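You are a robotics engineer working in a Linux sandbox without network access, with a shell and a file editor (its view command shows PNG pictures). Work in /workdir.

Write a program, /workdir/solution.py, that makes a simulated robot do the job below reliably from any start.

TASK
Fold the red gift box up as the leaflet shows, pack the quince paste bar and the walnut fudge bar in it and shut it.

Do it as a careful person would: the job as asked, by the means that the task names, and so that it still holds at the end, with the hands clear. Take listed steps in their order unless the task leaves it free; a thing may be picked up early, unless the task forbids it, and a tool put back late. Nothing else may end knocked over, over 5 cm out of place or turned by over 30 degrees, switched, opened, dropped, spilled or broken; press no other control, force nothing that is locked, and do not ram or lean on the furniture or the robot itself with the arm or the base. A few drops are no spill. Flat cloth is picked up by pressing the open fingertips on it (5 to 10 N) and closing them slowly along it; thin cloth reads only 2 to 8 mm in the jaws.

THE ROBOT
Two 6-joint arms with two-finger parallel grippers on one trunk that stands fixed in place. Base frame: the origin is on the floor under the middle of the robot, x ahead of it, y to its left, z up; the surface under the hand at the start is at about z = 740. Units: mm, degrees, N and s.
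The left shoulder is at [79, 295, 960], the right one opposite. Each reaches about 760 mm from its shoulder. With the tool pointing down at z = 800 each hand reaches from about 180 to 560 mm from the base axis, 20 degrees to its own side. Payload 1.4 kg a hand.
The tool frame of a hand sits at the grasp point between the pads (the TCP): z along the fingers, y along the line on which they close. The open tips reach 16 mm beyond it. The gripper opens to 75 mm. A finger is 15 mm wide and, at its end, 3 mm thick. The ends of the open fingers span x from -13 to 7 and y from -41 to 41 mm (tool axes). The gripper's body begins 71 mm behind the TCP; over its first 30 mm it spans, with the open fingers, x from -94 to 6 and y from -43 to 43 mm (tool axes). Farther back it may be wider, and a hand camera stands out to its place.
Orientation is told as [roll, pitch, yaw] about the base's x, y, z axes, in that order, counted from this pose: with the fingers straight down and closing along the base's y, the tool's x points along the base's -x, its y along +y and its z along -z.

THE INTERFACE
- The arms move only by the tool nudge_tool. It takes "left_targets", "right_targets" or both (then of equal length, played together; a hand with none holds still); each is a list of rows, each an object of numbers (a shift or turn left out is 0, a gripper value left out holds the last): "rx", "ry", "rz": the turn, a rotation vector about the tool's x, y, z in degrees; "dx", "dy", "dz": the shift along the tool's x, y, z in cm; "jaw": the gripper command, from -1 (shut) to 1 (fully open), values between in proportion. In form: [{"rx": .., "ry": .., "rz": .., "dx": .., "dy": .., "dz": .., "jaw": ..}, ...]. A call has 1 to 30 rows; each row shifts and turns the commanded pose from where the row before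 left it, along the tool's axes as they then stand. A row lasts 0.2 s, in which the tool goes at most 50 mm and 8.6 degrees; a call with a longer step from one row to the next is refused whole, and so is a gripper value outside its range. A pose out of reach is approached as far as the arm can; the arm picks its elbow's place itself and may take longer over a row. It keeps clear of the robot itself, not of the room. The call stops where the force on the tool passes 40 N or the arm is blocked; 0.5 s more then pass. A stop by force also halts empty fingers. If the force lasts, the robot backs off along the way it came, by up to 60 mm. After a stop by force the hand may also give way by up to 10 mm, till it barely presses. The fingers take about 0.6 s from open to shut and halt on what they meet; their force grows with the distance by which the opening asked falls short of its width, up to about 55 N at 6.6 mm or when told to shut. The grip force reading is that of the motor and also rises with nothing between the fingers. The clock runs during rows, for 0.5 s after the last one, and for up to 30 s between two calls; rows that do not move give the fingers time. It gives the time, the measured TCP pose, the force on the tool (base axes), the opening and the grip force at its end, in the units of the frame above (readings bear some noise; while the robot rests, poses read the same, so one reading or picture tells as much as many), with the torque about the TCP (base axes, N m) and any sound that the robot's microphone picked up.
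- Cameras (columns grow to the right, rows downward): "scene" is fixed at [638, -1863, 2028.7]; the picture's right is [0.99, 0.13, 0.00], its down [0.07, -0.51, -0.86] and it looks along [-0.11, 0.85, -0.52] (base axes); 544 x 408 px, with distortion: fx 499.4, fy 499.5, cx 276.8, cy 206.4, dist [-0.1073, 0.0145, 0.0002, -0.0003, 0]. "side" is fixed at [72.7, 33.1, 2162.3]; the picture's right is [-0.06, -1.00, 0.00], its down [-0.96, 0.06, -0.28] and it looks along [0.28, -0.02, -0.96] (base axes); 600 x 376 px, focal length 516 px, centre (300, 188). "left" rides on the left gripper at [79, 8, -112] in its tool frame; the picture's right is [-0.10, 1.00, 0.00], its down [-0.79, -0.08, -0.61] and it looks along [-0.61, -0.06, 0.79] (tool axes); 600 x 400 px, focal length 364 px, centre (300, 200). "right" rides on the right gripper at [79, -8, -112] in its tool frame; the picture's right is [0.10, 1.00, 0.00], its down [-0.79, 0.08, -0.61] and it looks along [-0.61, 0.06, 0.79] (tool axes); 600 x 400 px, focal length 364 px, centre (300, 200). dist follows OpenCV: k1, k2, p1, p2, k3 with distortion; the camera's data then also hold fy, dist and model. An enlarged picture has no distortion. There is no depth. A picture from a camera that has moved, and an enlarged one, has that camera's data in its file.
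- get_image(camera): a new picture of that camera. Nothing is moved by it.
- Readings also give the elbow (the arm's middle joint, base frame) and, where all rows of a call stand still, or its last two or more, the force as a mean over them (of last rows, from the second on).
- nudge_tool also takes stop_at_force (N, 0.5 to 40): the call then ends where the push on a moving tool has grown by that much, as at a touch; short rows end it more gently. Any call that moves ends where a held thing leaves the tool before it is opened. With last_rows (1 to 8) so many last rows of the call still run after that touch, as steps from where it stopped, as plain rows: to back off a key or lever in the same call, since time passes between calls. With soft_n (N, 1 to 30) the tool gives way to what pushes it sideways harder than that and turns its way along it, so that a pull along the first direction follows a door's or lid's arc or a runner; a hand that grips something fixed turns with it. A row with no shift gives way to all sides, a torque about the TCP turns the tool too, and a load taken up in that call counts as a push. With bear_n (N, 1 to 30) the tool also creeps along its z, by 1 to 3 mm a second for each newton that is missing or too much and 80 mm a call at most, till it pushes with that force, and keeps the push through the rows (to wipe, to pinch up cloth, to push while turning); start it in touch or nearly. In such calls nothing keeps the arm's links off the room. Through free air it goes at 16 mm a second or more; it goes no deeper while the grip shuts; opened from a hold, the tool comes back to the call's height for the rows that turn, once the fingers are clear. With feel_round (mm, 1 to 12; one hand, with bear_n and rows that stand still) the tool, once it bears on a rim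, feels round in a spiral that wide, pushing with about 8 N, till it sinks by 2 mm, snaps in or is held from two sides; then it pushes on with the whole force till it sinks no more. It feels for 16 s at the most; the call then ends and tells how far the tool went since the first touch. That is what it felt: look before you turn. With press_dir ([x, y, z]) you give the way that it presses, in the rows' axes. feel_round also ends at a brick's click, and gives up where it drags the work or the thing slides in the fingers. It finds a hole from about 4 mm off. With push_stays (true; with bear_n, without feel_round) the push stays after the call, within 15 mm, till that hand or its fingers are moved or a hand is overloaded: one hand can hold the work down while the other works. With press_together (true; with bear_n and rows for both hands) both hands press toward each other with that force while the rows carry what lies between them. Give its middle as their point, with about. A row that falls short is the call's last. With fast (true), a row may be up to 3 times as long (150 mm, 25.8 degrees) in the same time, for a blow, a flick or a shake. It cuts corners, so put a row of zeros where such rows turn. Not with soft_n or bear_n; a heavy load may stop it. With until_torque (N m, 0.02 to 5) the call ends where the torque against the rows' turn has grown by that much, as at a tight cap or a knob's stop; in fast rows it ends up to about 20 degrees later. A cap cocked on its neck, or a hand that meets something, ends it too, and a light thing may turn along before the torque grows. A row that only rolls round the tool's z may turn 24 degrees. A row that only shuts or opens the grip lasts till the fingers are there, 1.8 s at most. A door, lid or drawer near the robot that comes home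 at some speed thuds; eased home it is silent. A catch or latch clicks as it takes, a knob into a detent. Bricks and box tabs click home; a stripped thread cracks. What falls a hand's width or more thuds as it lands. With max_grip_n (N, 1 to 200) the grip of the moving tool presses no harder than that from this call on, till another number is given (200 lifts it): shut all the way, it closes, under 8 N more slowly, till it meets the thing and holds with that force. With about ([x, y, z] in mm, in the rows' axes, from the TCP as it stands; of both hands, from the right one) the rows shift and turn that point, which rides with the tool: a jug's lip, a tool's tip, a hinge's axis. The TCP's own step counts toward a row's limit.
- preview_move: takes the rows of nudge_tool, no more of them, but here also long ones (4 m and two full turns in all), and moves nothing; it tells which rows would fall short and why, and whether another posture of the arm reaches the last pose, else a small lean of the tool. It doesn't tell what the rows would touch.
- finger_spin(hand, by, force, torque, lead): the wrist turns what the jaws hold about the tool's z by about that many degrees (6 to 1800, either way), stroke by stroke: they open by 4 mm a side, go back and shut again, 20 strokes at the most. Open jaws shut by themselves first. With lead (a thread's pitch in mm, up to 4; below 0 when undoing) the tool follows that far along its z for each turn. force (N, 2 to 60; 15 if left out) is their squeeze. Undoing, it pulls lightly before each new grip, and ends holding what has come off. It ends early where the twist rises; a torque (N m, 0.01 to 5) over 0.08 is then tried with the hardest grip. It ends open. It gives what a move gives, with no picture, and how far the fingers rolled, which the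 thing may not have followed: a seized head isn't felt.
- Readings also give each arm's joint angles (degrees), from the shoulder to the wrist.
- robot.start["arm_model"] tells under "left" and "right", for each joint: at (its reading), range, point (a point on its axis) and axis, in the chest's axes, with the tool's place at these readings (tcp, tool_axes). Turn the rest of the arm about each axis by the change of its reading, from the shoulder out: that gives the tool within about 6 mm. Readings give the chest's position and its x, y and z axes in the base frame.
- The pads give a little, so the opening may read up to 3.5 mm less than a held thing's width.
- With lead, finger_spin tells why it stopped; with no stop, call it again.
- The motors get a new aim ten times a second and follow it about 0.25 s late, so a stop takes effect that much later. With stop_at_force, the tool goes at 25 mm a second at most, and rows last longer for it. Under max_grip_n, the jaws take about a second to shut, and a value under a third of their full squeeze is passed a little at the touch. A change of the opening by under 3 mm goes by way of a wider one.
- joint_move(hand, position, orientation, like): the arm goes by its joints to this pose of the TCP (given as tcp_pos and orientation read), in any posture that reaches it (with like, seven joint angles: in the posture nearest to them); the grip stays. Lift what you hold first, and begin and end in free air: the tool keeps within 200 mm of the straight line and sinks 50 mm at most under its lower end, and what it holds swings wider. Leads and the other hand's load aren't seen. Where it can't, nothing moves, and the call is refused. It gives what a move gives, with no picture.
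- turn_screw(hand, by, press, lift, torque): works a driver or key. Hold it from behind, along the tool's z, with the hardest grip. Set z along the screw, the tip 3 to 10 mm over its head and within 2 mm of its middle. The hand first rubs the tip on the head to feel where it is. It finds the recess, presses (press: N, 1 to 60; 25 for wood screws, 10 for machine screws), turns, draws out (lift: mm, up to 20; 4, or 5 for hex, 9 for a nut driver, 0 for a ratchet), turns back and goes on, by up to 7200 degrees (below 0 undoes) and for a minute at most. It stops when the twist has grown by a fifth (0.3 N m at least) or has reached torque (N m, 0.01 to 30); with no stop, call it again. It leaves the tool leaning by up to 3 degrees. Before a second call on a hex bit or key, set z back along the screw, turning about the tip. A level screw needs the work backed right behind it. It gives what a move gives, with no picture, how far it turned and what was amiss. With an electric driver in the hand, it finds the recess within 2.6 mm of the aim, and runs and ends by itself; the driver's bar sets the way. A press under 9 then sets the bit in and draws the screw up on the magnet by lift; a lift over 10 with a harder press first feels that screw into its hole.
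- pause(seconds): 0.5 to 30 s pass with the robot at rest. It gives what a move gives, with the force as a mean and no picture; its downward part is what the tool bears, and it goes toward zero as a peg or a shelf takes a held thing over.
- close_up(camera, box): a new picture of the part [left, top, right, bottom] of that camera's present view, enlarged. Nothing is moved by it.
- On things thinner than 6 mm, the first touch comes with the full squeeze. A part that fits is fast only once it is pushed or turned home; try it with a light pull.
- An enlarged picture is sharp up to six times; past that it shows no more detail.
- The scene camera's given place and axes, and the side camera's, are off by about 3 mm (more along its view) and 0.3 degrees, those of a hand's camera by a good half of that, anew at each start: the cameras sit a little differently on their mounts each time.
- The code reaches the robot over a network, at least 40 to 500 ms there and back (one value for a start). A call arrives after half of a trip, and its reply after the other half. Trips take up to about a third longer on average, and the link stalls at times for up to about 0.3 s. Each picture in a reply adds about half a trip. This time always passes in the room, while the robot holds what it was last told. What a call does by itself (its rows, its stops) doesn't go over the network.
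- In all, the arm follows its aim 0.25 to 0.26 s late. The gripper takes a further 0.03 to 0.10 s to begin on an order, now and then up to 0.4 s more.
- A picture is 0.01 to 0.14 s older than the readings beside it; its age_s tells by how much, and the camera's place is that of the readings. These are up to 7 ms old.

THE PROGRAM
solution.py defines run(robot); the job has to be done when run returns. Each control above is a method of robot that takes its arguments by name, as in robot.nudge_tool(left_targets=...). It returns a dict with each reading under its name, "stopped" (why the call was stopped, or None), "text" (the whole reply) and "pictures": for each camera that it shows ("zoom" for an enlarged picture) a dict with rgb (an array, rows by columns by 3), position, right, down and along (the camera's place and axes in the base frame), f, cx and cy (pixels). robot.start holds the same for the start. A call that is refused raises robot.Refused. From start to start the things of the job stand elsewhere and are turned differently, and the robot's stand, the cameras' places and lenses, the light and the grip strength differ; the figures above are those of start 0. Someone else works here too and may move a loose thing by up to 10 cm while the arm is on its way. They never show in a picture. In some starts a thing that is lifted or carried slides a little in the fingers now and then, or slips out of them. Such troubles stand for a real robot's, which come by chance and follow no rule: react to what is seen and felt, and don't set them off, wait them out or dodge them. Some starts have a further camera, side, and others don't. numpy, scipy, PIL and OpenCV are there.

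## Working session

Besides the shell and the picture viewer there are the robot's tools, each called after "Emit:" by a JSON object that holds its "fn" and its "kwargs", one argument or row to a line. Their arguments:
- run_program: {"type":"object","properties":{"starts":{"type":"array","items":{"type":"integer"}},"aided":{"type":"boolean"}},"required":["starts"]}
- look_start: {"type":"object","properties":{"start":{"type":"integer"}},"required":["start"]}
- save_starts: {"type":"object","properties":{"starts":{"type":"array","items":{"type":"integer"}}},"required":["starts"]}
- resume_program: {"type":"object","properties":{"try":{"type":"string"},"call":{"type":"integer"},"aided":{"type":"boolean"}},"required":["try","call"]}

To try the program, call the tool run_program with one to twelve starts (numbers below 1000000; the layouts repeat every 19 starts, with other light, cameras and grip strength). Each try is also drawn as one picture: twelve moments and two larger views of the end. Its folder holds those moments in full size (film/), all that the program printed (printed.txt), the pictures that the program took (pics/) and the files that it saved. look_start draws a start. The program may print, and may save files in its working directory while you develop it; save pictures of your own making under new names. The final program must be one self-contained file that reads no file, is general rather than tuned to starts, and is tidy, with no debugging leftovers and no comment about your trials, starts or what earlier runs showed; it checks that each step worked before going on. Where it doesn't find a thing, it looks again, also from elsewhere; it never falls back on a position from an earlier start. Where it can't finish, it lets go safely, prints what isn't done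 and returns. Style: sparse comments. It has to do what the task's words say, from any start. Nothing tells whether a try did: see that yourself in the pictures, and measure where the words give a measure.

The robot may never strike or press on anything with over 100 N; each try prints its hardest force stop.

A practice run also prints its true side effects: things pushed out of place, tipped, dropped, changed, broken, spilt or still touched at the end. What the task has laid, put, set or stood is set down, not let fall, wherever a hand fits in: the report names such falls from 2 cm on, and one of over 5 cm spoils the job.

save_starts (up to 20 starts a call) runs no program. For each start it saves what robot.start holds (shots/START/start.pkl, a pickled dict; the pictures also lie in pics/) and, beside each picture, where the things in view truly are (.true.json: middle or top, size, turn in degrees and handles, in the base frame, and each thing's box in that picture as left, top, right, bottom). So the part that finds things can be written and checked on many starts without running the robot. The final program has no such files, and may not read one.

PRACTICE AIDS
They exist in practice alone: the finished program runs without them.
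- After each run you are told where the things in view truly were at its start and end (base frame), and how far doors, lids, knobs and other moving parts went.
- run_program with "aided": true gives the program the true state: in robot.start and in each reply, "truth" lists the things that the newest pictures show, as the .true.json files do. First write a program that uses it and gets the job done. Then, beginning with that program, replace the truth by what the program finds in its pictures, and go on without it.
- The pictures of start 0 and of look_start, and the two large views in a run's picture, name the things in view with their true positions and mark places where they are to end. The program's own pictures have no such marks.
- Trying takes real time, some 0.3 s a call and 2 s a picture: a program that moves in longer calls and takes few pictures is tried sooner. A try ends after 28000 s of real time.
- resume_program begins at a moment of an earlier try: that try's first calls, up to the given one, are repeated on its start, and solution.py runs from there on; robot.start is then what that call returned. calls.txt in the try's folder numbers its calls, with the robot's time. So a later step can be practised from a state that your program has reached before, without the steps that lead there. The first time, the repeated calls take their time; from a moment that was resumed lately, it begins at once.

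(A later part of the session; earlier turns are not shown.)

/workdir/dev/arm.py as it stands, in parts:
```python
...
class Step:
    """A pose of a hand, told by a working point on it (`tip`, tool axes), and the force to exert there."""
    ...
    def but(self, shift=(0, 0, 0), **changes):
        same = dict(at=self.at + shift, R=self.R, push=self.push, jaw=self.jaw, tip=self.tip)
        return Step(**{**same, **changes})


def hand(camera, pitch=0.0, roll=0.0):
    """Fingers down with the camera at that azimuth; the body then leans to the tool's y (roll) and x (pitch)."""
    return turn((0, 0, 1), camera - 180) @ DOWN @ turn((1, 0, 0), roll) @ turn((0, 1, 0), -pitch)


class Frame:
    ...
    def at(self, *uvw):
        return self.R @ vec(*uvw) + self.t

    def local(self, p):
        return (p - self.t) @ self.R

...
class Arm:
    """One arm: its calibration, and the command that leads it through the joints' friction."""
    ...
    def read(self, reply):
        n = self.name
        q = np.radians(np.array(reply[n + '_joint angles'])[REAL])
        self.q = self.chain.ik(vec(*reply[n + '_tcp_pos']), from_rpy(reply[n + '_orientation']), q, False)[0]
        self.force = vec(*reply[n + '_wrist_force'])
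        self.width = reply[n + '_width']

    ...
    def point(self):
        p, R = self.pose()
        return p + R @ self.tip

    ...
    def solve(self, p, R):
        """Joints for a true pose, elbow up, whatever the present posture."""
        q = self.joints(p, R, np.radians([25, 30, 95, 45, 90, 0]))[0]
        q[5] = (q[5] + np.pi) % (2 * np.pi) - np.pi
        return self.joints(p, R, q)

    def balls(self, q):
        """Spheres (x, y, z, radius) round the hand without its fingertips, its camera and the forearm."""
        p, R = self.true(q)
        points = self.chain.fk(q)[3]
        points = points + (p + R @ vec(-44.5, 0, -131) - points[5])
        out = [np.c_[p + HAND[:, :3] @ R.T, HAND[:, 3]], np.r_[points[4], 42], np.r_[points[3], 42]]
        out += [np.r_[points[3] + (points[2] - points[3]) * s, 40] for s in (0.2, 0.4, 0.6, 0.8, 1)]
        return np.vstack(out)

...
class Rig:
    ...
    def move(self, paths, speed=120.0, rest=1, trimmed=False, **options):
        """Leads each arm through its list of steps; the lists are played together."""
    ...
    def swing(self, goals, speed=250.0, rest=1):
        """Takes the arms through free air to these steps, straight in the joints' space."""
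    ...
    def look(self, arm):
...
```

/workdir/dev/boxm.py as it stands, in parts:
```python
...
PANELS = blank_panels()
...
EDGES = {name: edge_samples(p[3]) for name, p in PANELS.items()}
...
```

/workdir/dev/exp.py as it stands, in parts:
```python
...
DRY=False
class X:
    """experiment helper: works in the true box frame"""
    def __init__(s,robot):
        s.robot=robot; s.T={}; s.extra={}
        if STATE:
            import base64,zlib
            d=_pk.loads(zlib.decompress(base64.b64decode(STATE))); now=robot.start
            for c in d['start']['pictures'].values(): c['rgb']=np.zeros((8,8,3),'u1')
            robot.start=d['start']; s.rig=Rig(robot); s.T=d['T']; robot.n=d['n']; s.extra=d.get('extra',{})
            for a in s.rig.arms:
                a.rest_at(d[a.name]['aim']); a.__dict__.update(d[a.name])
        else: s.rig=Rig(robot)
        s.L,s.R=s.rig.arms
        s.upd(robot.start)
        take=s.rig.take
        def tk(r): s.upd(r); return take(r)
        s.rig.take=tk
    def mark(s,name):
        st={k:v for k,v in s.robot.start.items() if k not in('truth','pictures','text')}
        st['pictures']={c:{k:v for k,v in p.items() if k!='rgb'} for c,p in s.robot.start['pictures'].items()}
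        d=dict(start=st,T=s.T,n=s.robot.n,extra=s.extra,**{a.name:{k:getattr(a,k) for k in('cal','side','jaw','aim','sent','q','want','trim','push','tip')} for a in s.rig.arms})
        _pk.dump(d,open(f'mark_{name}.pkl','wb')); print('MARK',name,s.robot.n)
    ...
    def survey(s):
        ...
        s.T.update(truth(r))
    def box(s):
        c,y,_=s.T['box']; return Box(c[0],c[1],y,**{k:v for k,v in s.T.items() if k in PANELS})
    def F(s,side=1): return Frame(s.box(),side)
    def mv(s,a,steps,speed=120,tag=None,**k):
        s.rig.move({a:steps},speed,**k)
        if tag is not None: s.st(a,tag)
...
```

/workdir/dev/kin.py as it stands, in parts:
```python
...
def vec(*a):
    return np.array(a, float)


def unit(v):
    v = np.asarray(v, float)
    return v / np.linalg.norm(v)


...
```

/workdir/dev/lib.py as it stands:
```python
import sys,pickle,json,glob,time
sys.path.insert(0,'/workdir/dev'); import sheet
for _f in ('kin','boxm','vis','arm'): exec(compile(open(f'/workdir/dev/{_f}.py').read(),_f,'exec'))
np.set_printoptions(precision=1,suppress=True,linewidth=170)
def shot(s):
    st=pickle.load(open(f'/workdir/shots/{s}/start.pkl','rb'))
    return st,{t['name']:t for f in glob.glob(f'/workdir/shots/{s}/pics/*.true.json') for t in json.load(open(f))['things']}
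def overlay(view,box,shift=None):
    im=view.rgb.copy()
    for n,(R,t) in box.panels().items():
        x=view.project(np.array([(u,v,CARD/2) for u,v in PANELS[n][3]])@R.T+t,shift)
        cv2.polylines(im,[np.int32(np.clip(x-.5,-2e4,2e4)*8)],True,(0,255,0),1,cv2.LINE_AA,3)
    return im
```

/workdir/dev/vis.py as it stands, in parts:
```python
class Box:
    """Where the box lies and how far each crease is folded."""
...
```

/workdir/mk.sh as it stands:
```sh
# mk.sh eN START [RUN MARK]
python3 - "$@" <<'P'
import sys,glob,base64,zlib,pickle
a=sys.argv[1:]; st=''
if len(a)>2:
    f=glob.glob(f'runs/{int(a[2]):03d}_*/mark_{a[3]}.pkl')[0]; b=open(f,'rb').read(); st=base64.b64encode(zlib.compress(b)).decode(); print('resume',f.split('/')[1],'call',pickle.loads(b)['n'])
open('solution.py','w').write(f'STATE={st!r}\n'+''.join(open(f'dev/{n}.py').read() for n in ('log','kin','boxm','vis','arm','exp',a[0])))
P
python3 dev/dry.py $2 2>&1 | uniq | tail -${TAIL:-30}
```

View /workdir/pics/s.png

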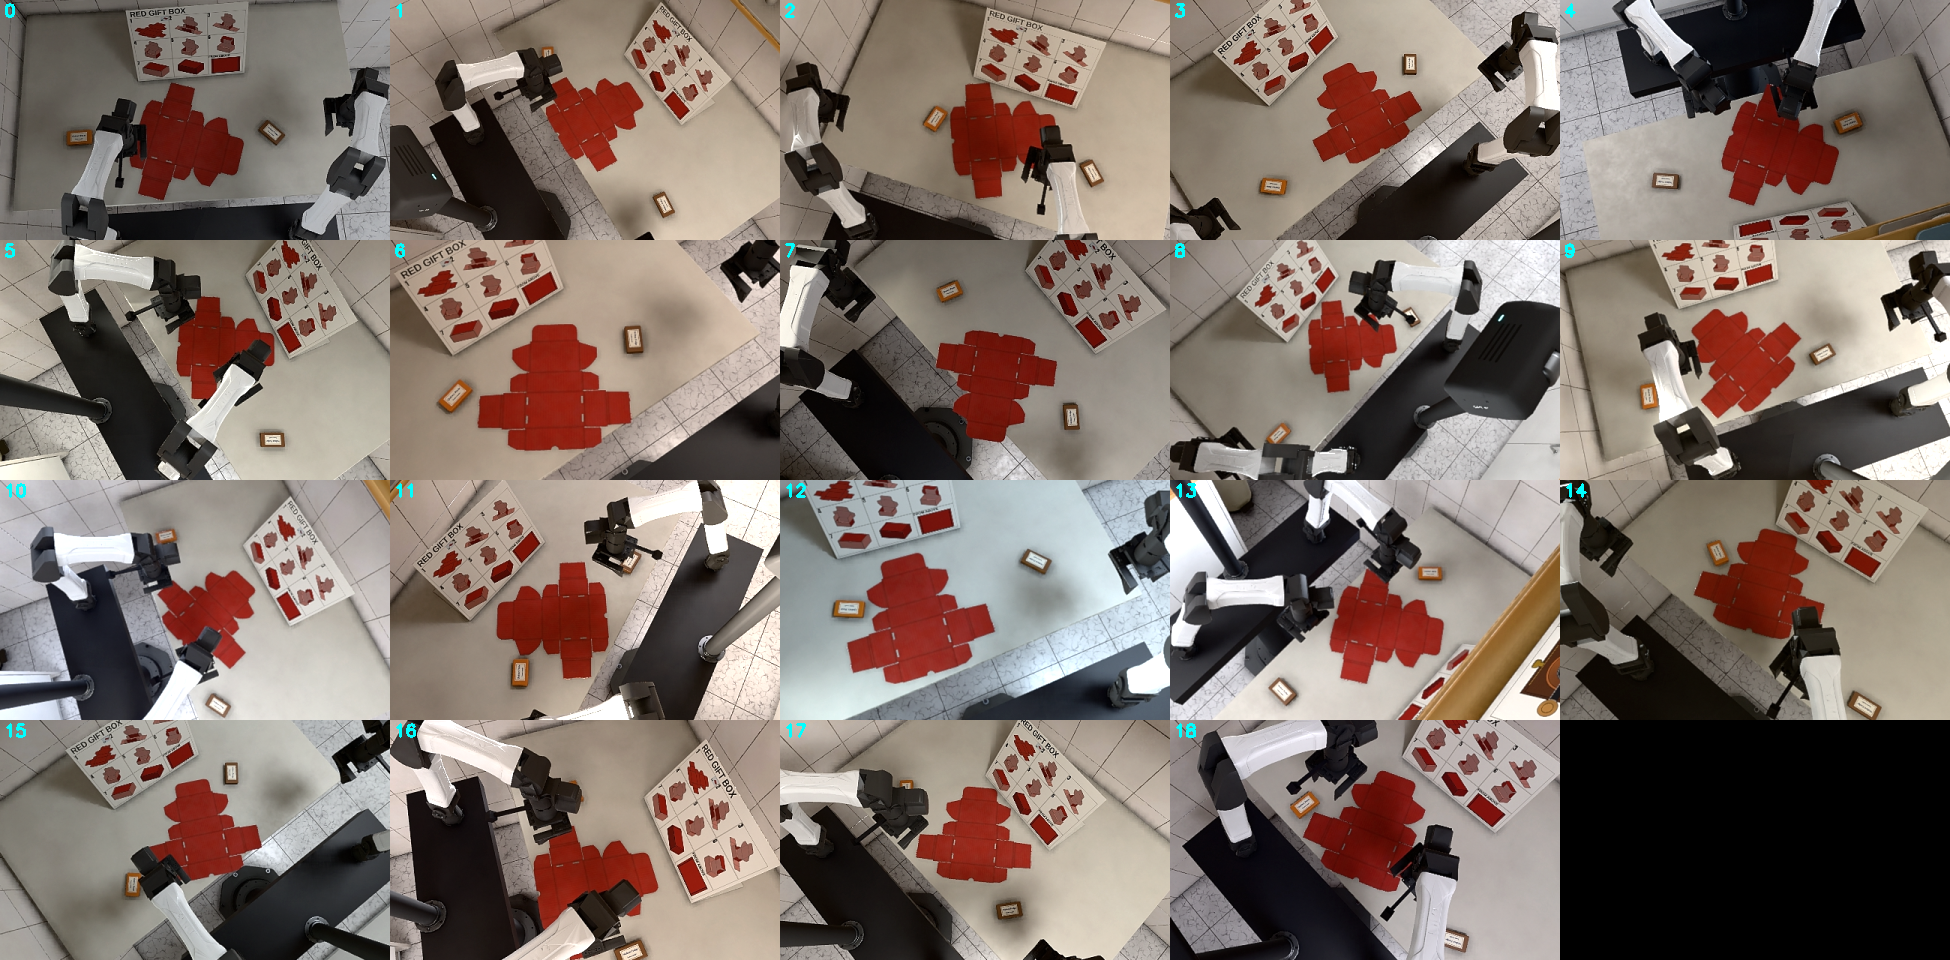

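```bash
cd /workdir; cat > dev/plan.py <<'P'


# Nooks of the blank's outline in pairs; a fingertip in each cages the blank.
NOOKS = [((145, -65), (-145, 65)), ((145, -65), (-113, 127)), ((145, -65), (-87, 226)),
         ((113, 127), (-113, 127)), ((0, -119), (87, 226))]
RIM = np.vstack([EDGES[name][0][::3] for name in PANELS])


def wrapped(angle):
    return (angle + 180) % 360 - 180


def apart(a, b):
    return (np.linalg.norm(a[:, None, :3] - b[None, :, :3], axis=2) - a[:, None, 3] - b[None, :, 3]).min()


def slid(box, goal, s):
    return box.but(x=box['x'] + (goal['x'] - box['x']) * s, y=box['y'] + (goal['y'] - box['y']) * s,
                   yaw=box['yaw'] + wrapped(goal['yaw'] - box['yaw']) * s)


def remaining(box, goal):
    return np.linalg.norm(box.t - goal.t) + 3 * abs(wrapped(box['yaw'] - goal['yaw']))


def plan_slide(arms, box, goal, near, far):
    """The nooks for the two arms, and the place nearest to the goal that they can bring the blank to."""
    pairs = [[(s * u, v) for u, v in pair[::k]] for pair in NOOKS for s in (1, -1) for k in (1, -1)]
    turn_by = wrapped(goal['yaw'] - box['yaw'])
    ends = [Box(goal['x'] + dx, goal['y'] + dy, box['yaw'] + turn_by * s)
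            for s in (1, 0.85, 0.7, 0.55, 0.4, 0.2, 0) for dx in (0, -30, 30) for dy in (0, -40, 40, -80, 80)]
    for end in sorted(ends, key=lambda end: remaining(end, goal)):
        way = [slid(box, end, s) for s in np.linspace(0, 1, 7)]
        if max((RIM @ b.R[0]).max() + b['x'] for b in way) > far:
            continue
        options = []
        for pair in pairs:
            spots = np.array([[b.at(*nook) for nook in pair] for b in way])
            reach = max(arm.distance(p) for row in spots for arm, p in zip(arms, row))
            if spots[..., 0].min() > max(near, 265) and reach < 565 and (spots[:, 0, 1] - spots[:, 1, 1]).min() > 60:
                options.append((max(reach, 470) - 0.2 * np.linalg.norm(spots[0, 0] - spots[0, 1]), pair, spots))
        for _, pair, spots in sorted(options, key=lambda option: option[0]):
            if all(apart(*(arm.balls(arm.solve(step.p, step.R)[0]) for arm, p in zip(arms, row)
                           for step in [Step(p, arm.easy(p))])) > 20 for row in spots[::2]):
                return pair, end
    return None, None
P
python3 - <<'P'
s=open('dev/arm.py').read()
s=s.replace('''    def balls(self, q):''','''    def distance(self, p):
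        return np.linalg.norm((p - self.chain.points[0])[:2])

    def easy(self, p):
        """The orientation with a straight wrist at p, leaning outward only as far as the reach demands."""
        x, y, _ = self.chain.points[0] - p
        return hand(np.degrees(np.arctan2(y, x)), np.clip((self.distance(p) - 485) * 0.4, 0, 35))

    def balls(self, q):''')
open('dev/arm.py','w').write(s)
P
sed -i "s/('kin','boxm','vis','arm')/('kin','boxm','vis','arm','plan')/" dev/lib.py; sed -i "s/'arm','exp'/'arm','plan','job','exp'/" mk.sh; touch dev/job.py
cat > dev/t18.py <<'P'
from lib import *
for s in range(19):
    st,T=shot(s); b=T['red gift box']; arms=[Arm(n,st) for n in ('left','right')]
    box=Box(*b['centre'][:2],b['yaw']); X=RIM@box.R[0]+box['x']; near,far=X.min()+35,X.max()+15
    side=1 if box.R[1,1]>0 else -1
    goal=Box(np.clip(425,near+60,far-235),-30*side,-90+80*side); out=[]; t=time.time(); clear=[999,999]
    for k in range(4):
        if remaining(box,goal)<30: break
        pair,end=plan_slide(arms,box,goal,near,far)
        if pair is None: out.append('NONE'); break
        for f in np.linspace(0,1,9):
            bb=slid(box,end,f); P=RIM@bb.R.T+bb.t
            for i,n in enumerate(('quince paste bar','walnut fudge bar')): clear[i]=min(clear[i],np.linalg.norm(P[:,:2]-T[n]['centre'][:2],axis=1).min().round())
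        r=max(a.distance(bb.at(*n)) for bb in (box,end) for a,n in zip(arms,pair))
        out.append((pair,round(end['x']),round(end['y']),round(end['yaw']),round(r))); box=end
    print(s,round(goal['x']),side,*out,'bars',*clear,round(time.time()-t,2))
a=arms[0]
for d in (450,485,520,545,565):
    p=a.chain.points[0]*(1,1,0)+(d,0,740); st=Step(p,a.easy(p)); q,m=a.solve(st.p,st.R); print(d,np.degrees(q),m)
P
python3 dev/t18.py
```

```text
0 425 -1 ([(0, -119), (87, 226)], 425, 30, 190, 418) bars 200.0 22.0 0.07
1 436 -1 ([(-145, 65), (145, -65)], 466, 30, -92, 493) ([(-145, -65), (145, 65)], 466, 30, -147, 510) ([(0, -119), (87, 226)], 436, 30, -170, 467) bars 131.0 55.0 0.83
2 425 -1 ([(0, -119), (87, 226)], 425, 30, -170, 457) bars 54.0 126.0 0.05
3 425 -1 ([(-145, -65), (113, 127)], 425, 30, -170, 528) bars 138.0 117.0 0.08
4 425 1 ([(-87, 226), (0, -119)], 425, -30, -10, 440) bars 39.0 208.0 0.05
5 425 -1 ([(0, -119), (87, 226)], 425, 30, -170, 513) bars 88.0 169.0 0.06
6 425 -1 ([(-145, -65), (113, 127)], 425, 30, -170, 529) bars 72.0 5.0 0.07
7 425 -1 ([(145, -65), (-87, 226)], 425, 30, 181, 467) bars 172.0 72.0 0.06
8 425 -1 ([(145, -65), (-87, 226)], 425, 30, 190, 505) bars 264.0 97.0 0.06
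9 420 1 ([(-87, 226), (145, -65)], 420, -30, -10, 523) bars 193.0 19.0 0.06
10 425 1 ([(-113, 127), (145, -65)], 425, -30, -10, 528) bars 215.0 106.0 0.08
11 425 1 ([(-87, 226), (0, -119)], 425, -30, -10, 510) bars 57.0 86.0 0.05
12 425 -1 ([(-145, -65), (145, 65)], 455, 30, -148, 516) ([(0, -119), (87, 226)], 425, 30, -170, 451) bars 44.0 52.0 0.24
13 425 1 ([(-87, 226), (0, -119)], 425, -30, -10, 504) bars 116.0 42.0 0.05
14 425 1 ([(-113, 127), (145, -65)], 455, -30, -10, 556) ([(-87, 226), (0, -119)], 425, -30, -10, 404) bars 65.0 121.0 0.13
15 425 -1 ([(-145, -65), (113, 127)], 425, 30, -170, 528) bars 93.0 2.0 0.1
16 425 -1 ([(-145, -65), (113, 127)], 425, 30, -170, 528) bars 121.0 10.0 0.08
17 425 1 ([(-87, 226), (145, -65)], 425, -30, -10, 528) bars 84.0 109.0 0.05
18 405 1 ([(-87, 226), (145, -65)], 405, -30, -10, 510) bars 39.0 187.0 0.07
450 [ 0.  63.2 59.6 57.1 90.   0. ] 0.0040074975830494295
485 [ 0.  77.5 31.1 71.5 90.   0. ] 0.0012193392836881384
520 [ 0.  64.9 55.5 45.5 90.   0. ] 0.008969571658576736
545 [ 0.  60.2 66.7 29.1 90.   0. ] 0.0022167170879356284
565 [ 0.  58.1 73.8 16.1 90.   0. ] 0.0014185158249321705
```

```bash
cd /workdir; sed -i 's/np.clip((self.distance(p) - 485) \* 0.4, 0, 35)/np.clip((self.distance(p) - 450) * 0.27, 0, 35)/' dev/arm.py
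cat > dev/job.py <<'P'


UP = vec(0, 0, 1)


class Job:
    def __init__(self, robot):
        self.rig = Rig(robot)
        self.left, self.right = self.arms = self.rig.arms

    def slide(self, pair, end):
        """Cages the flat blank between two fingertips and slides it."""
        box, paths = self.box, {}
        for arm, nook, other in zip(self.arms, pair, pair[::-1]):
            inward = unit(vec(*other, 0) - vec(*nook, 0))

            def peg(box, gap, w, push, **more):
                p = box.at(*(vec(*nook, w) - inward * gap))
                return Step(p, arm.easy(p), push, jaw=-1, **more)
            way = [slid(box, end, s) for s in np.linspace(0, 1, 2 + int(remaining(box, end) / 40))]
            along = unit(end.at(*nook) - box.at(*nook) + 1e-6)
            paths[arm] = ([peg(box, 2, 70, (0, 0, 0))],
                          [peg(box, 2, 12, (0, 0, 0)), peg(box, 2, -3, -2 * UP, speed=35)],
                          [peg(b, -8, -3, 1.5 * along - 2 * UP) for b in way],
                          [peg(end, 0, 8, (0, 0, 0), speed=50), peg(end, 10, 80, (0, 0, 0))])
        self.rig.swing({arm: paths[arm][0][0] for arm in self.arms})
        for stage, speed in ((1, 120), (2, 60), (3, 150)):
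            self.rig.move({arm: paths[arm][stage] for arm in self.arms}, speed)
            self.note('slide', *self.arms)
P
python3 - <<'P'
s=open('/workdir/dev/exp.py').read()
s=s.replace('class X:','class X(Job):').replace("        s.L,s.R=s.rig.arms\n","        s.L,s.R=s.left,s.right=s.arms=s.rig.arms; s.__dict__.update(s.extra)\n")
s=s.replace("    def box(s):\n","    def note(s,tag,*arms):\n        for a in arms: s.st(a,tag)\n    @property\n    def box(s):\n").replace('s.box()','s.box')
s=s.replace("    def mark(s,name):\n","    def mark(s,name):\n        s.extra={k:getattr(s,k) for k in ('side','near','far') if hasattr(s,k)}\n")
open('/workdir/dev/exp.py','w').write(s)
P
cat > dev/e13.py <<'P'
def go(robot):
    x=X(robot); L,R=x.L,x.R; rig=x.rig
    x.survey(); x.mark('cal')
    box=x.box; Xs=RIM@box.R[0]+box['x']; x.near,x.far=Xs.min()+35,Xs.max()+15
    x.side=1 if box.R[1,1]>0 else -1
    goal=Box(np.clip(425,x.near+60,x.far-235),-30*x.side,-90+80*x.side)
    for k in range(3):
        if remaining(x.box,goal)<40: break
        pair,end=plan_slide(x.arms,x.box,goal,x.near,x.far); print(pair,end.state)
        x.slide(pair,end)
        if DRY: x.T['box']=([end['x'],end['y'],741],end['yaw'],0)
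    x.mark('S')
    lid,fr=x.arms[::x.side]; F=x.F(x.side); H=hand(180,10,38); T=(0,-3,16.5); U=-25
    rig.swing({lid:F((U,0,50),H,jaw=-1,tip=T),fr:F((U,-125,60),hand(180,0,-8),jaw=1)})
    x.mv(lid,[F((U,0,12),H,tip=T),F((U,0,0),H,tip=T,speed=35),F((U,0,-3),H,(0,0,-18),tip=T)],100,'press')
    x.mark('held')
    def arc(F,r,th,rad,tan,Hh,tip,**k):
        t=np.radians(th); e=vec(0,-np.cos(t),np.sin(t)); n=vec(0,np.sin(t),np.cos(t))
        return F(vec(U,-54.1,1.3)+r*e-1.3*n,Hh,-rad*e+tan*n,tip=tip,**k)
    for roll,D,N in ((8,7,7),(8,7,7),(16,7,7),(16,7,9),(24,7,9)):
        F=x.F(x.side); Hh=hand(180,0,-roll); T=(0,-37.5,16.5)
        print('==',roll,D,N)
        x.mv(fr,[F((U,-124,12),Hh,jaw=1,tip=T),F((U,-124,0),Hh,tip=T,speed=35),F((U,-124,-4),Hh,(0,0,-D),tip=T)],100,'down')
        for n in (3,N*.7,N,N+2):
            x.mv(fr,[F((U,-120+n/2,-4),Hh,(0,n,-D),tip=T)],40,'in %d'%n)
            if x.box.local(fr.point())[1]>-110 and not DRY: break
        else:
            x.mv(fr,[arc(F,63,th,N,min(6,th/4),Hh,T) for th in (3,10,20,30)]+[arc(F,65,42,N*.5,6,Hh,T)],60,'up')
        x.mv(fr,[arc(F,65,20,0,0,Hh,T),F((U,-135,30),Hh,tip=T)],80,'off')
        if x.T['front']>8: break
    x.mark('lifted')
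P
sed -i 's/^ns\[.DRY.\]=True; f=Fake()/ns["DRY"]=True; f=Fake()/' dev/dry.py; sh mk.sh e13 17
```

```text
== 8 7 7
== 16 7 7
== 16 7 9
== 24 7 9
sim time 116.10000000000079
```

Emit:
{"fn": "run_program", "kwargs": {
  "starts": [17],
  "aided": true
}}

```text
start 17: the program ran to its end; ended at 144 s after 77 calls; force stops 0; side effects: gift box is still touched; picture: runs/028_start17/film.png
truly, at the start (base frame, mm): red gift box middle [458.0, -45.0, 741.0], turned -49.0 degrees; quince paste bar middle [435.0, 341.0, 749.0], turned -130.0 degrees; red gift box inside top [461.0, -43.0, 743.0], turned -49.0 degrees; walnut fudge bar middle [392.0, -300.0, 749.0], turned -36.0 degrees; red gift box left inner wall middle [333.0, 101.0, 741.0], turned to 0.0 degrees (shut 90.0, open 0.0); red gift box left wall top middle [356.0, 74.0, 741.0], turned to 0.0 degrees (shut 90.0, open 0.0); red gift box left front ear middle [322.0, -18.0, 741.0], turned to -0.0 degrees (shut 90.0, open 0.0); red gift box left outer wall middle [379.0, 47.0, 741.0], turned to -0.0 degrees (shut 90.0, open 0.0); red gift box left back ear middle [452.0, 93.0, 741.0], turned to 0.0 degrees (shut 90.0, open 0.0); red gift box front wall middle [392.0, -101.0, 741.0], turned to 0.0 degrees (shut 90.0, open 0.0); red gift box left lid wing middle [522.0, 143.0, 741.0], turned to 0.0 degrees (shut 90.0, open 0.0); red gift box back wall middle [524.0, 11.0, 741.0], turned to -0.0 degrees (shut 90.0, open 0.0); red gift box right front ear middle [464.0, -183.0, 741.0], turned to -0.0 degrees (shut 90.0, open 0.0); red gift box lid middle [588.0, 66.0, 741.0], turned to -0.0 degrees (shut 90.0, open 0.0); red gift box right outer wall middle [536.0, -137.0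, 741.0], turned to -0.0 degrees (shut 90.0, open 0.0)
truly, at the end (base frame, mm): red gift box middle [443.0, -34.0, 741.0], turned -18.0 degrees; quince paste bar middle [435.0, 341.0, 749.0], turned -130.0 degrees; red gift box inside top [445.0, -30.0, 743.0], turned -18.0 degrees; walnut fudge bar middle [392.0, -300.0, 749.0], turned -36.0 degrees; red gift box front wall middle [416.0, -116.0, 742.0], turned to 0.6 degrees (shut 90.0, open 0.0); red gift box back wall middle [470.0, 48.0, 741.0], turned to 0.0 degrees (shut 90.0, open 0.0); red gift box left outer wall middle [328.0, 4.0, 742.0], turned to 0.0 degrees (shut 90.0, open 0.0); red gift box left front ear middle [313.0, -81.0, 742.0], turned to 0.0 degrees (shut 90.0, open 0.0); red gift box left back ear middle [366.0, 81.0, 742.0], turned to 0.0 degrees (shut 90.0, open 0.0); red gift box left wall top middle [294.0, 15.0, 742.0], turned to -0.0 degrees (shut 90.0, open 0.0); red gift box right outer wall middle [558.0, -72.0, 741.0], turned to 0.0 degrees (shut 90.0, open 0.0); red gift box right front ear middle [520.0, -149.0, 742.0], turned to 0.0 degrees (shut 90.0, open 0.0); red gift box right back ear middle [573.0, 13.0, 742.0], turned to 0.0 degrees (shut 90.0, open 0.0); red gift box lid middle [497.0, 129.0, 742.0], turned to -0.0 degrees (shut 90.0, open 0.0); red gift box left inner wall middle [261.0, 26.0, 742.0], turned to -0.0 degrees (shut 90.0, open 0.0); red gift box left lid wing middle [401.0, 160.0, 742.0], turned to 0.0 degrees (shut 90.0, open 0.0)
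truly, parts that move: red gift box left inner wall turns from 90 (shut) to 0 (open) degrees: 0 at the start, 0 to 0 on the way, -0 at the end; red gift box left wall top turns from 90 (shut) to 0 (open) degrees: 0 at the start, 0 to 0 on the way, -0 at the end; red gift box left front ear turns from 90 (shut) to 0 (open) degrees: -0 at the start, -0 to -0 on the way, 0 at the end; red gift box left outer wall turns from 90 (shut) to 0 (open) degrees: -0 at the start, -0 to -0 on the way, 0 at the end; red gift box left back ear turns from 90 (shut) to 0 (open) degrees: 0 at the start, 0 to 0 on the way, 0 at the end; red gift box front wall turns from 90 (shut) to 0 (open) degrees: 0 at the start, 0 to 0.6 on the way, 0.6 at the end; red gift box left lid wing turns from 90 (shut) to 0 (open) degrees: 0 at the start, 0 to 0 on the way, 0 at the end; red gift box back wall turns from 90 (shut) to 0 (open) degrees: -0 at the start, -0 to -0 on the way, 0 at the end
t (1 -1 1) F (-2 -6 5) w74.7 |  box 443,-34,741 -18 0
in 9 r 54 tip (-28 -116 -3) err (3 1 -1) rot (1 -1 1) F (-1 -9 4) w74.7 |  box 443,-34,741 -18 0
up r 55 tip (-30 -75 55) err (5 -28 -11) rot (-5 -2 0) F (1 0 -2) w74.7 | front=1 box 443,-34,741 -18 0
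off r 56 tip (-26 -134 27) err (1 -1 3) rot (0 0 0) F (3 3 -2) w74.7 | front=1 box 443,-34,741 -18 0
== 16 7 7
down r 57 tip (-26 -123 -4) err (0 -1 0) rot (0 0 0) F (1 1 11) w74.8 | front=1 box 443,-34,741 -18 0
in 3 r 58 tip (-25 -121 -3) err (0 3 -1) rot (0 -1 0) F (-1 -6 8) w75.1 | front=1 box 443,-34,741 -18 0
in 4 r 59 tip (-25 -120 -2) err (0 3 -2) rot (1 -1 0) F (0 -6 7) w75.1 | front=1 box 443,-34,741 -18 0
in 7 r 60 tip (-26 -117 -2) err (1 1 -2) rot (1 -1 0) F (-1 -7 6) w75.1 |  box 443,-34,741 -18 0
in 9 r 61 tip (-26 -116 -2) err (1 1 -2) rot (1 -1 0) F (0 -10 6) w75.1 | front=1 box 443,-34,741 -18 0
up r 62 tip (-31 -75 58) err (6 -29 -14) rot (-6 -2 0) F (1 -1 -2) w75.1 |  box 443,-34,741 -18 0
off r 63 tip (-33 -136 29) err (8 1 1) rot (0 -2 -1) F (2 2 -1) w75.1 |  box 443,-34,741 -18 0
== 16 7 9
down r 64 tip (-26 -123 -4) err (1 -1 0) rot (0 0 0) F (2 -1 12) w75.0 |  box 443,-34,741 -18 0
in 3 r 65 tip (-26 -121 -3) err (1 2 -1) rot (0 -1 0) F (-3 -5 8) w75.1 |  box 443,-34,741 -18 0
in 6 r 66 tip (-26 -119 -2) err (1 2 -2) rot (1 -1 0) F (-2 -7 8) w75.1 |  box 443,-34,741 -18 0
in 9 r 67 tip (-27 -116 -2) err (2 0 -2) rot (1 -1 0) F (-1 -8 4) w75.1 |  box 443,-34,741 -18 0
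in 11 r 68 tip (-27 -115 -2) err (2 1 -2) rot (1 -1 0) F (0 -11 3) w75.1 |  box 443,-34,741 -18 0
up r 69 tip (-32 -72 57) err (7 -31 -13) rot (-6 -2 -1) F (1 0 -2) w75.1 |  box 443,-34,741 -18 0
off r 70 tip (-33 -137 27) err (8 2 3) rot (0 -2 0) F (2 2 -2) w75.1 |  box 443,-34,741 -18 0
== 24 7 9
down r 71 tip (-27 -125 -4) err (2 1 0) rot (0 0 0) F (0 -1 12) w74.5 |  box 443,-34,741 -18 0
in 3 r 72 tip (-27 -123 -2) err (2 4 -2) rot (0 -1 0) F (-2 -7 10) w74.5 |  box 443,-34,741 -18 0
in 6 r 73 tip (-27 -122 -2) err (2 5 -2) rot (1 -1 1) F (-1 -9 9) w74.5 |  box 443,-34,741 -18 0
in 9 r 74 tip (-27 -117 -2) err (2 1 -2) rot (1 -1 0) F (-1 -10 7) w74.5 |  box 443,-34,741 -18 0
in 11 r 75 tip (-27 -116 -1) err (2 1 -3) rot (1 -1 0) F (0 -11 6) w74.5 |  box 443,-34,741 -18 0
up r 76 tip (-32 -75 60) err (7 -29 -16) rot (-6 -2 -1) F (1 -1 -3) w74.5 | front=1 box 443,-34,741 -18 0
off r 77 tip (-33 -136 29) err (8 1 1) rot (0 -2 -1) F (3 3 -2) w74.5 | front=1 box 443,-34,741 -18 0
MARK lifted 77
real time 267.5 calls 77
```

```bash
cd /workdir; head -22 runs/028_start17/printed.txt | cut -c1-330
```

```text
cal {'x': np.float64(457.9888116183735), 'y': np.float64(-45.00040285212164), 'yaw': np.float64(-49.058124993548475), 'innerL': 0.0, 'topL': 0.0, 'fearL': -0.0, 'outerL': -0.0, 'bearL': 0.0, 'front': 0.0, 'wingL': 0.0, 'back': -0.0, 'fearR': -0.0, 'lid': -0.0, 'outerR': -0.0, 'tuck': -0.0, 'topR': 0.0, 'innerR': 0.0} [2.  0.9 1.
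MARK cal 28
[(-87, 226), (145, -65)] {'x': np.float64(425.0), 'y': -30, 'yaw': -10.0}
slide l 30 tip (-88 224 1) err (0 4 -4) rot (0 0 1) F (-3 -2 7) w0.2 |  box 458,-45,741 -49 0
slide r 30 tip (144 -67 -2) err (2 0 -1) rot (0 0 0) F (0 -1 5) w0.0 |  box 458,-45,741 -49 0
slide l 31 tip (-123 204 0) err (-13 -6 -3) rot (-1 3 0) F (2 3 4) w0.2 |  box 447,-31,742 -19 0
slide r 31 tip (138 -52 3) err (-12 9 -6) rot (2 2 2) F (5 0 3) w0.0 |  box 447,-31,742 -19 0
slide l 32 tip (-152 207 82) err (3 2 -2) rot (0 -1 1) F (-1 -1 -2) w0.2 |  box 442,-31,742 -20 0
slide r 32 tip (147 -56 79) err (-1 6 1) rot (1 0 1) F (-1 0 -2) w0.0 |  box 442,-31,742 -20 0
[(-87, 226), (0, -119)] {'x': np.float64(425.0), 'y': -30, 'yaw': -10.0}
slide l 34 tip (-88 227 -1) err (0 1 -2) rot (0 0 1) F (-2 -1 8) w0.2 |  box 442,-31,742 -20 0
slide r 34 tip (-1 -119 -3) err (2 -2 0) rot (0 0 0) F (-1 0 7) w0.0 |  box 442,-31,742 -20 0
slide l 35 tip (-122 205 0) err (-14 -4 -3) rot (0 4 1) F (3 1 4) w0.2 |  box 442,-35,742 -19 0
slide r 35 tip (-3 -116 -2) err (1 5 -1) rot (1 0 0) F (-1 -1 3) w0.0 |  box 442,-35,742 -19 0
slide l 36 tip (-146 217 83) err (3 1 -3) rot (0 -1 1) F (-1 -1 -1) w0.2 |  box 442,-35,742 -19 0
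slide r 36 tip (1 -129 81) err (4 1 -1) rot (1 -1 0) F (0 2 -1) w0.0 |  box 442,-35,742 -19 0
[(-87, 226), (0, -119)] {'x': np.float64(425.0), 'y': -30, 'yaw': -10.0}
slide l 38 tip (-87 227 -1) err (0 1 -2) rot (0 0 1) F (-2 0 8) w0.2 |  box 442,-35,742 -19 0
slide r 38 tip (0 -120 -3) err (0 -1 0) rot (0 0 0) F (1 1 7) w0.0 |  box 442,-35,742 -19 0
slide l 39 tip (-117 207 0) err (-16 -6 -3) rot (-1 4 1) F (3 2 3) w0.2 |  box 443,-33,741 -18 0
slide r 39 tip (-4 -115 -2) err (-1 2 -1) rot (0 0 0) F (-4 -5 2) w0.0 |  box 443,-33,741 -18 0
slide l 40 tip (-141 217 81) err (2 1 -1) rot (0 -1 1) F (-2 0 -1) w0.2 |  box 443,-33,742 -18 0
```

```bash
cd /workdir; cat > dev/e14.py <<'P'
def go(robot):
    x=X(robot); L,R=x.L,x.R; rig=x.rig
    lid,fr=x.arms[::x.side]; U=-25
    x.look((0,-80,0),170)
    def arc(F,r,th,rad,tan,Hh,tip,**k):
        t=np.radians(th); e=vec(0,-np.cos(t),np.sin(t)); n=vec(0,np.sin(t),np.cos(t))
        return F(vec(U,-54.1,1.3)+r*e-1.3*n,Hh,-rad*e+tan*n,tip=tip,**k)
    for roll,D,N in ((6,25,4),(12,25,4),(3,25,4),(20,25,4),(6,12,3),(10,25,7)):
        F=x.F(x.side); Hh=hand(180,0,-roll); T=(0,-37.5,16.5)
        print('==',roll,D,N)
        x.mv(fr,[F((U,-123,12),Hh,jaw=1,tip=T),F((U,-123,0),Hh,tip=T,speed=35),F((U,-123,-3),Hh,(0,0,-2),tip=T),
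                 F((U,-117,-3),Hh,(0,N,-2),tip=T,speed=20)],100,'in')
        x.mv(fr,[F((U,-117,-4),Hh,(0,N,-D),tip=T)],100,'hard')
        x.mv(fr,[F((U,-117,-4),Hh,(0,N,0),tip=T),arc(F,63,2,N,.5,Hh,T)],40,2)
        for th in (6,12,20,30,42):
            x.mv(fr,[arc(F,63,th,max(N,min(7,th/3)),min(5,th/4.5),Hh,T)],50,th)
            if x.T['front']<2 and not DRY: break
        x.mv(fr,[arc(F,65,th*.6,0,0,Hh,T),F((U,-135,30),Hh,tip=T)],80)
        if x.T['front']>5: break
    x.st(fr,'end'); x.mark('lifted')
P
sh mk.sh e14 17 28 held
```

```text
resume 028_start17 call 42
== 6 25 4
== 12 25 4
== 3 25 4
== 20 25 4
== 6 12 3
== 10 25 7
sim time 83.30000000000042
```

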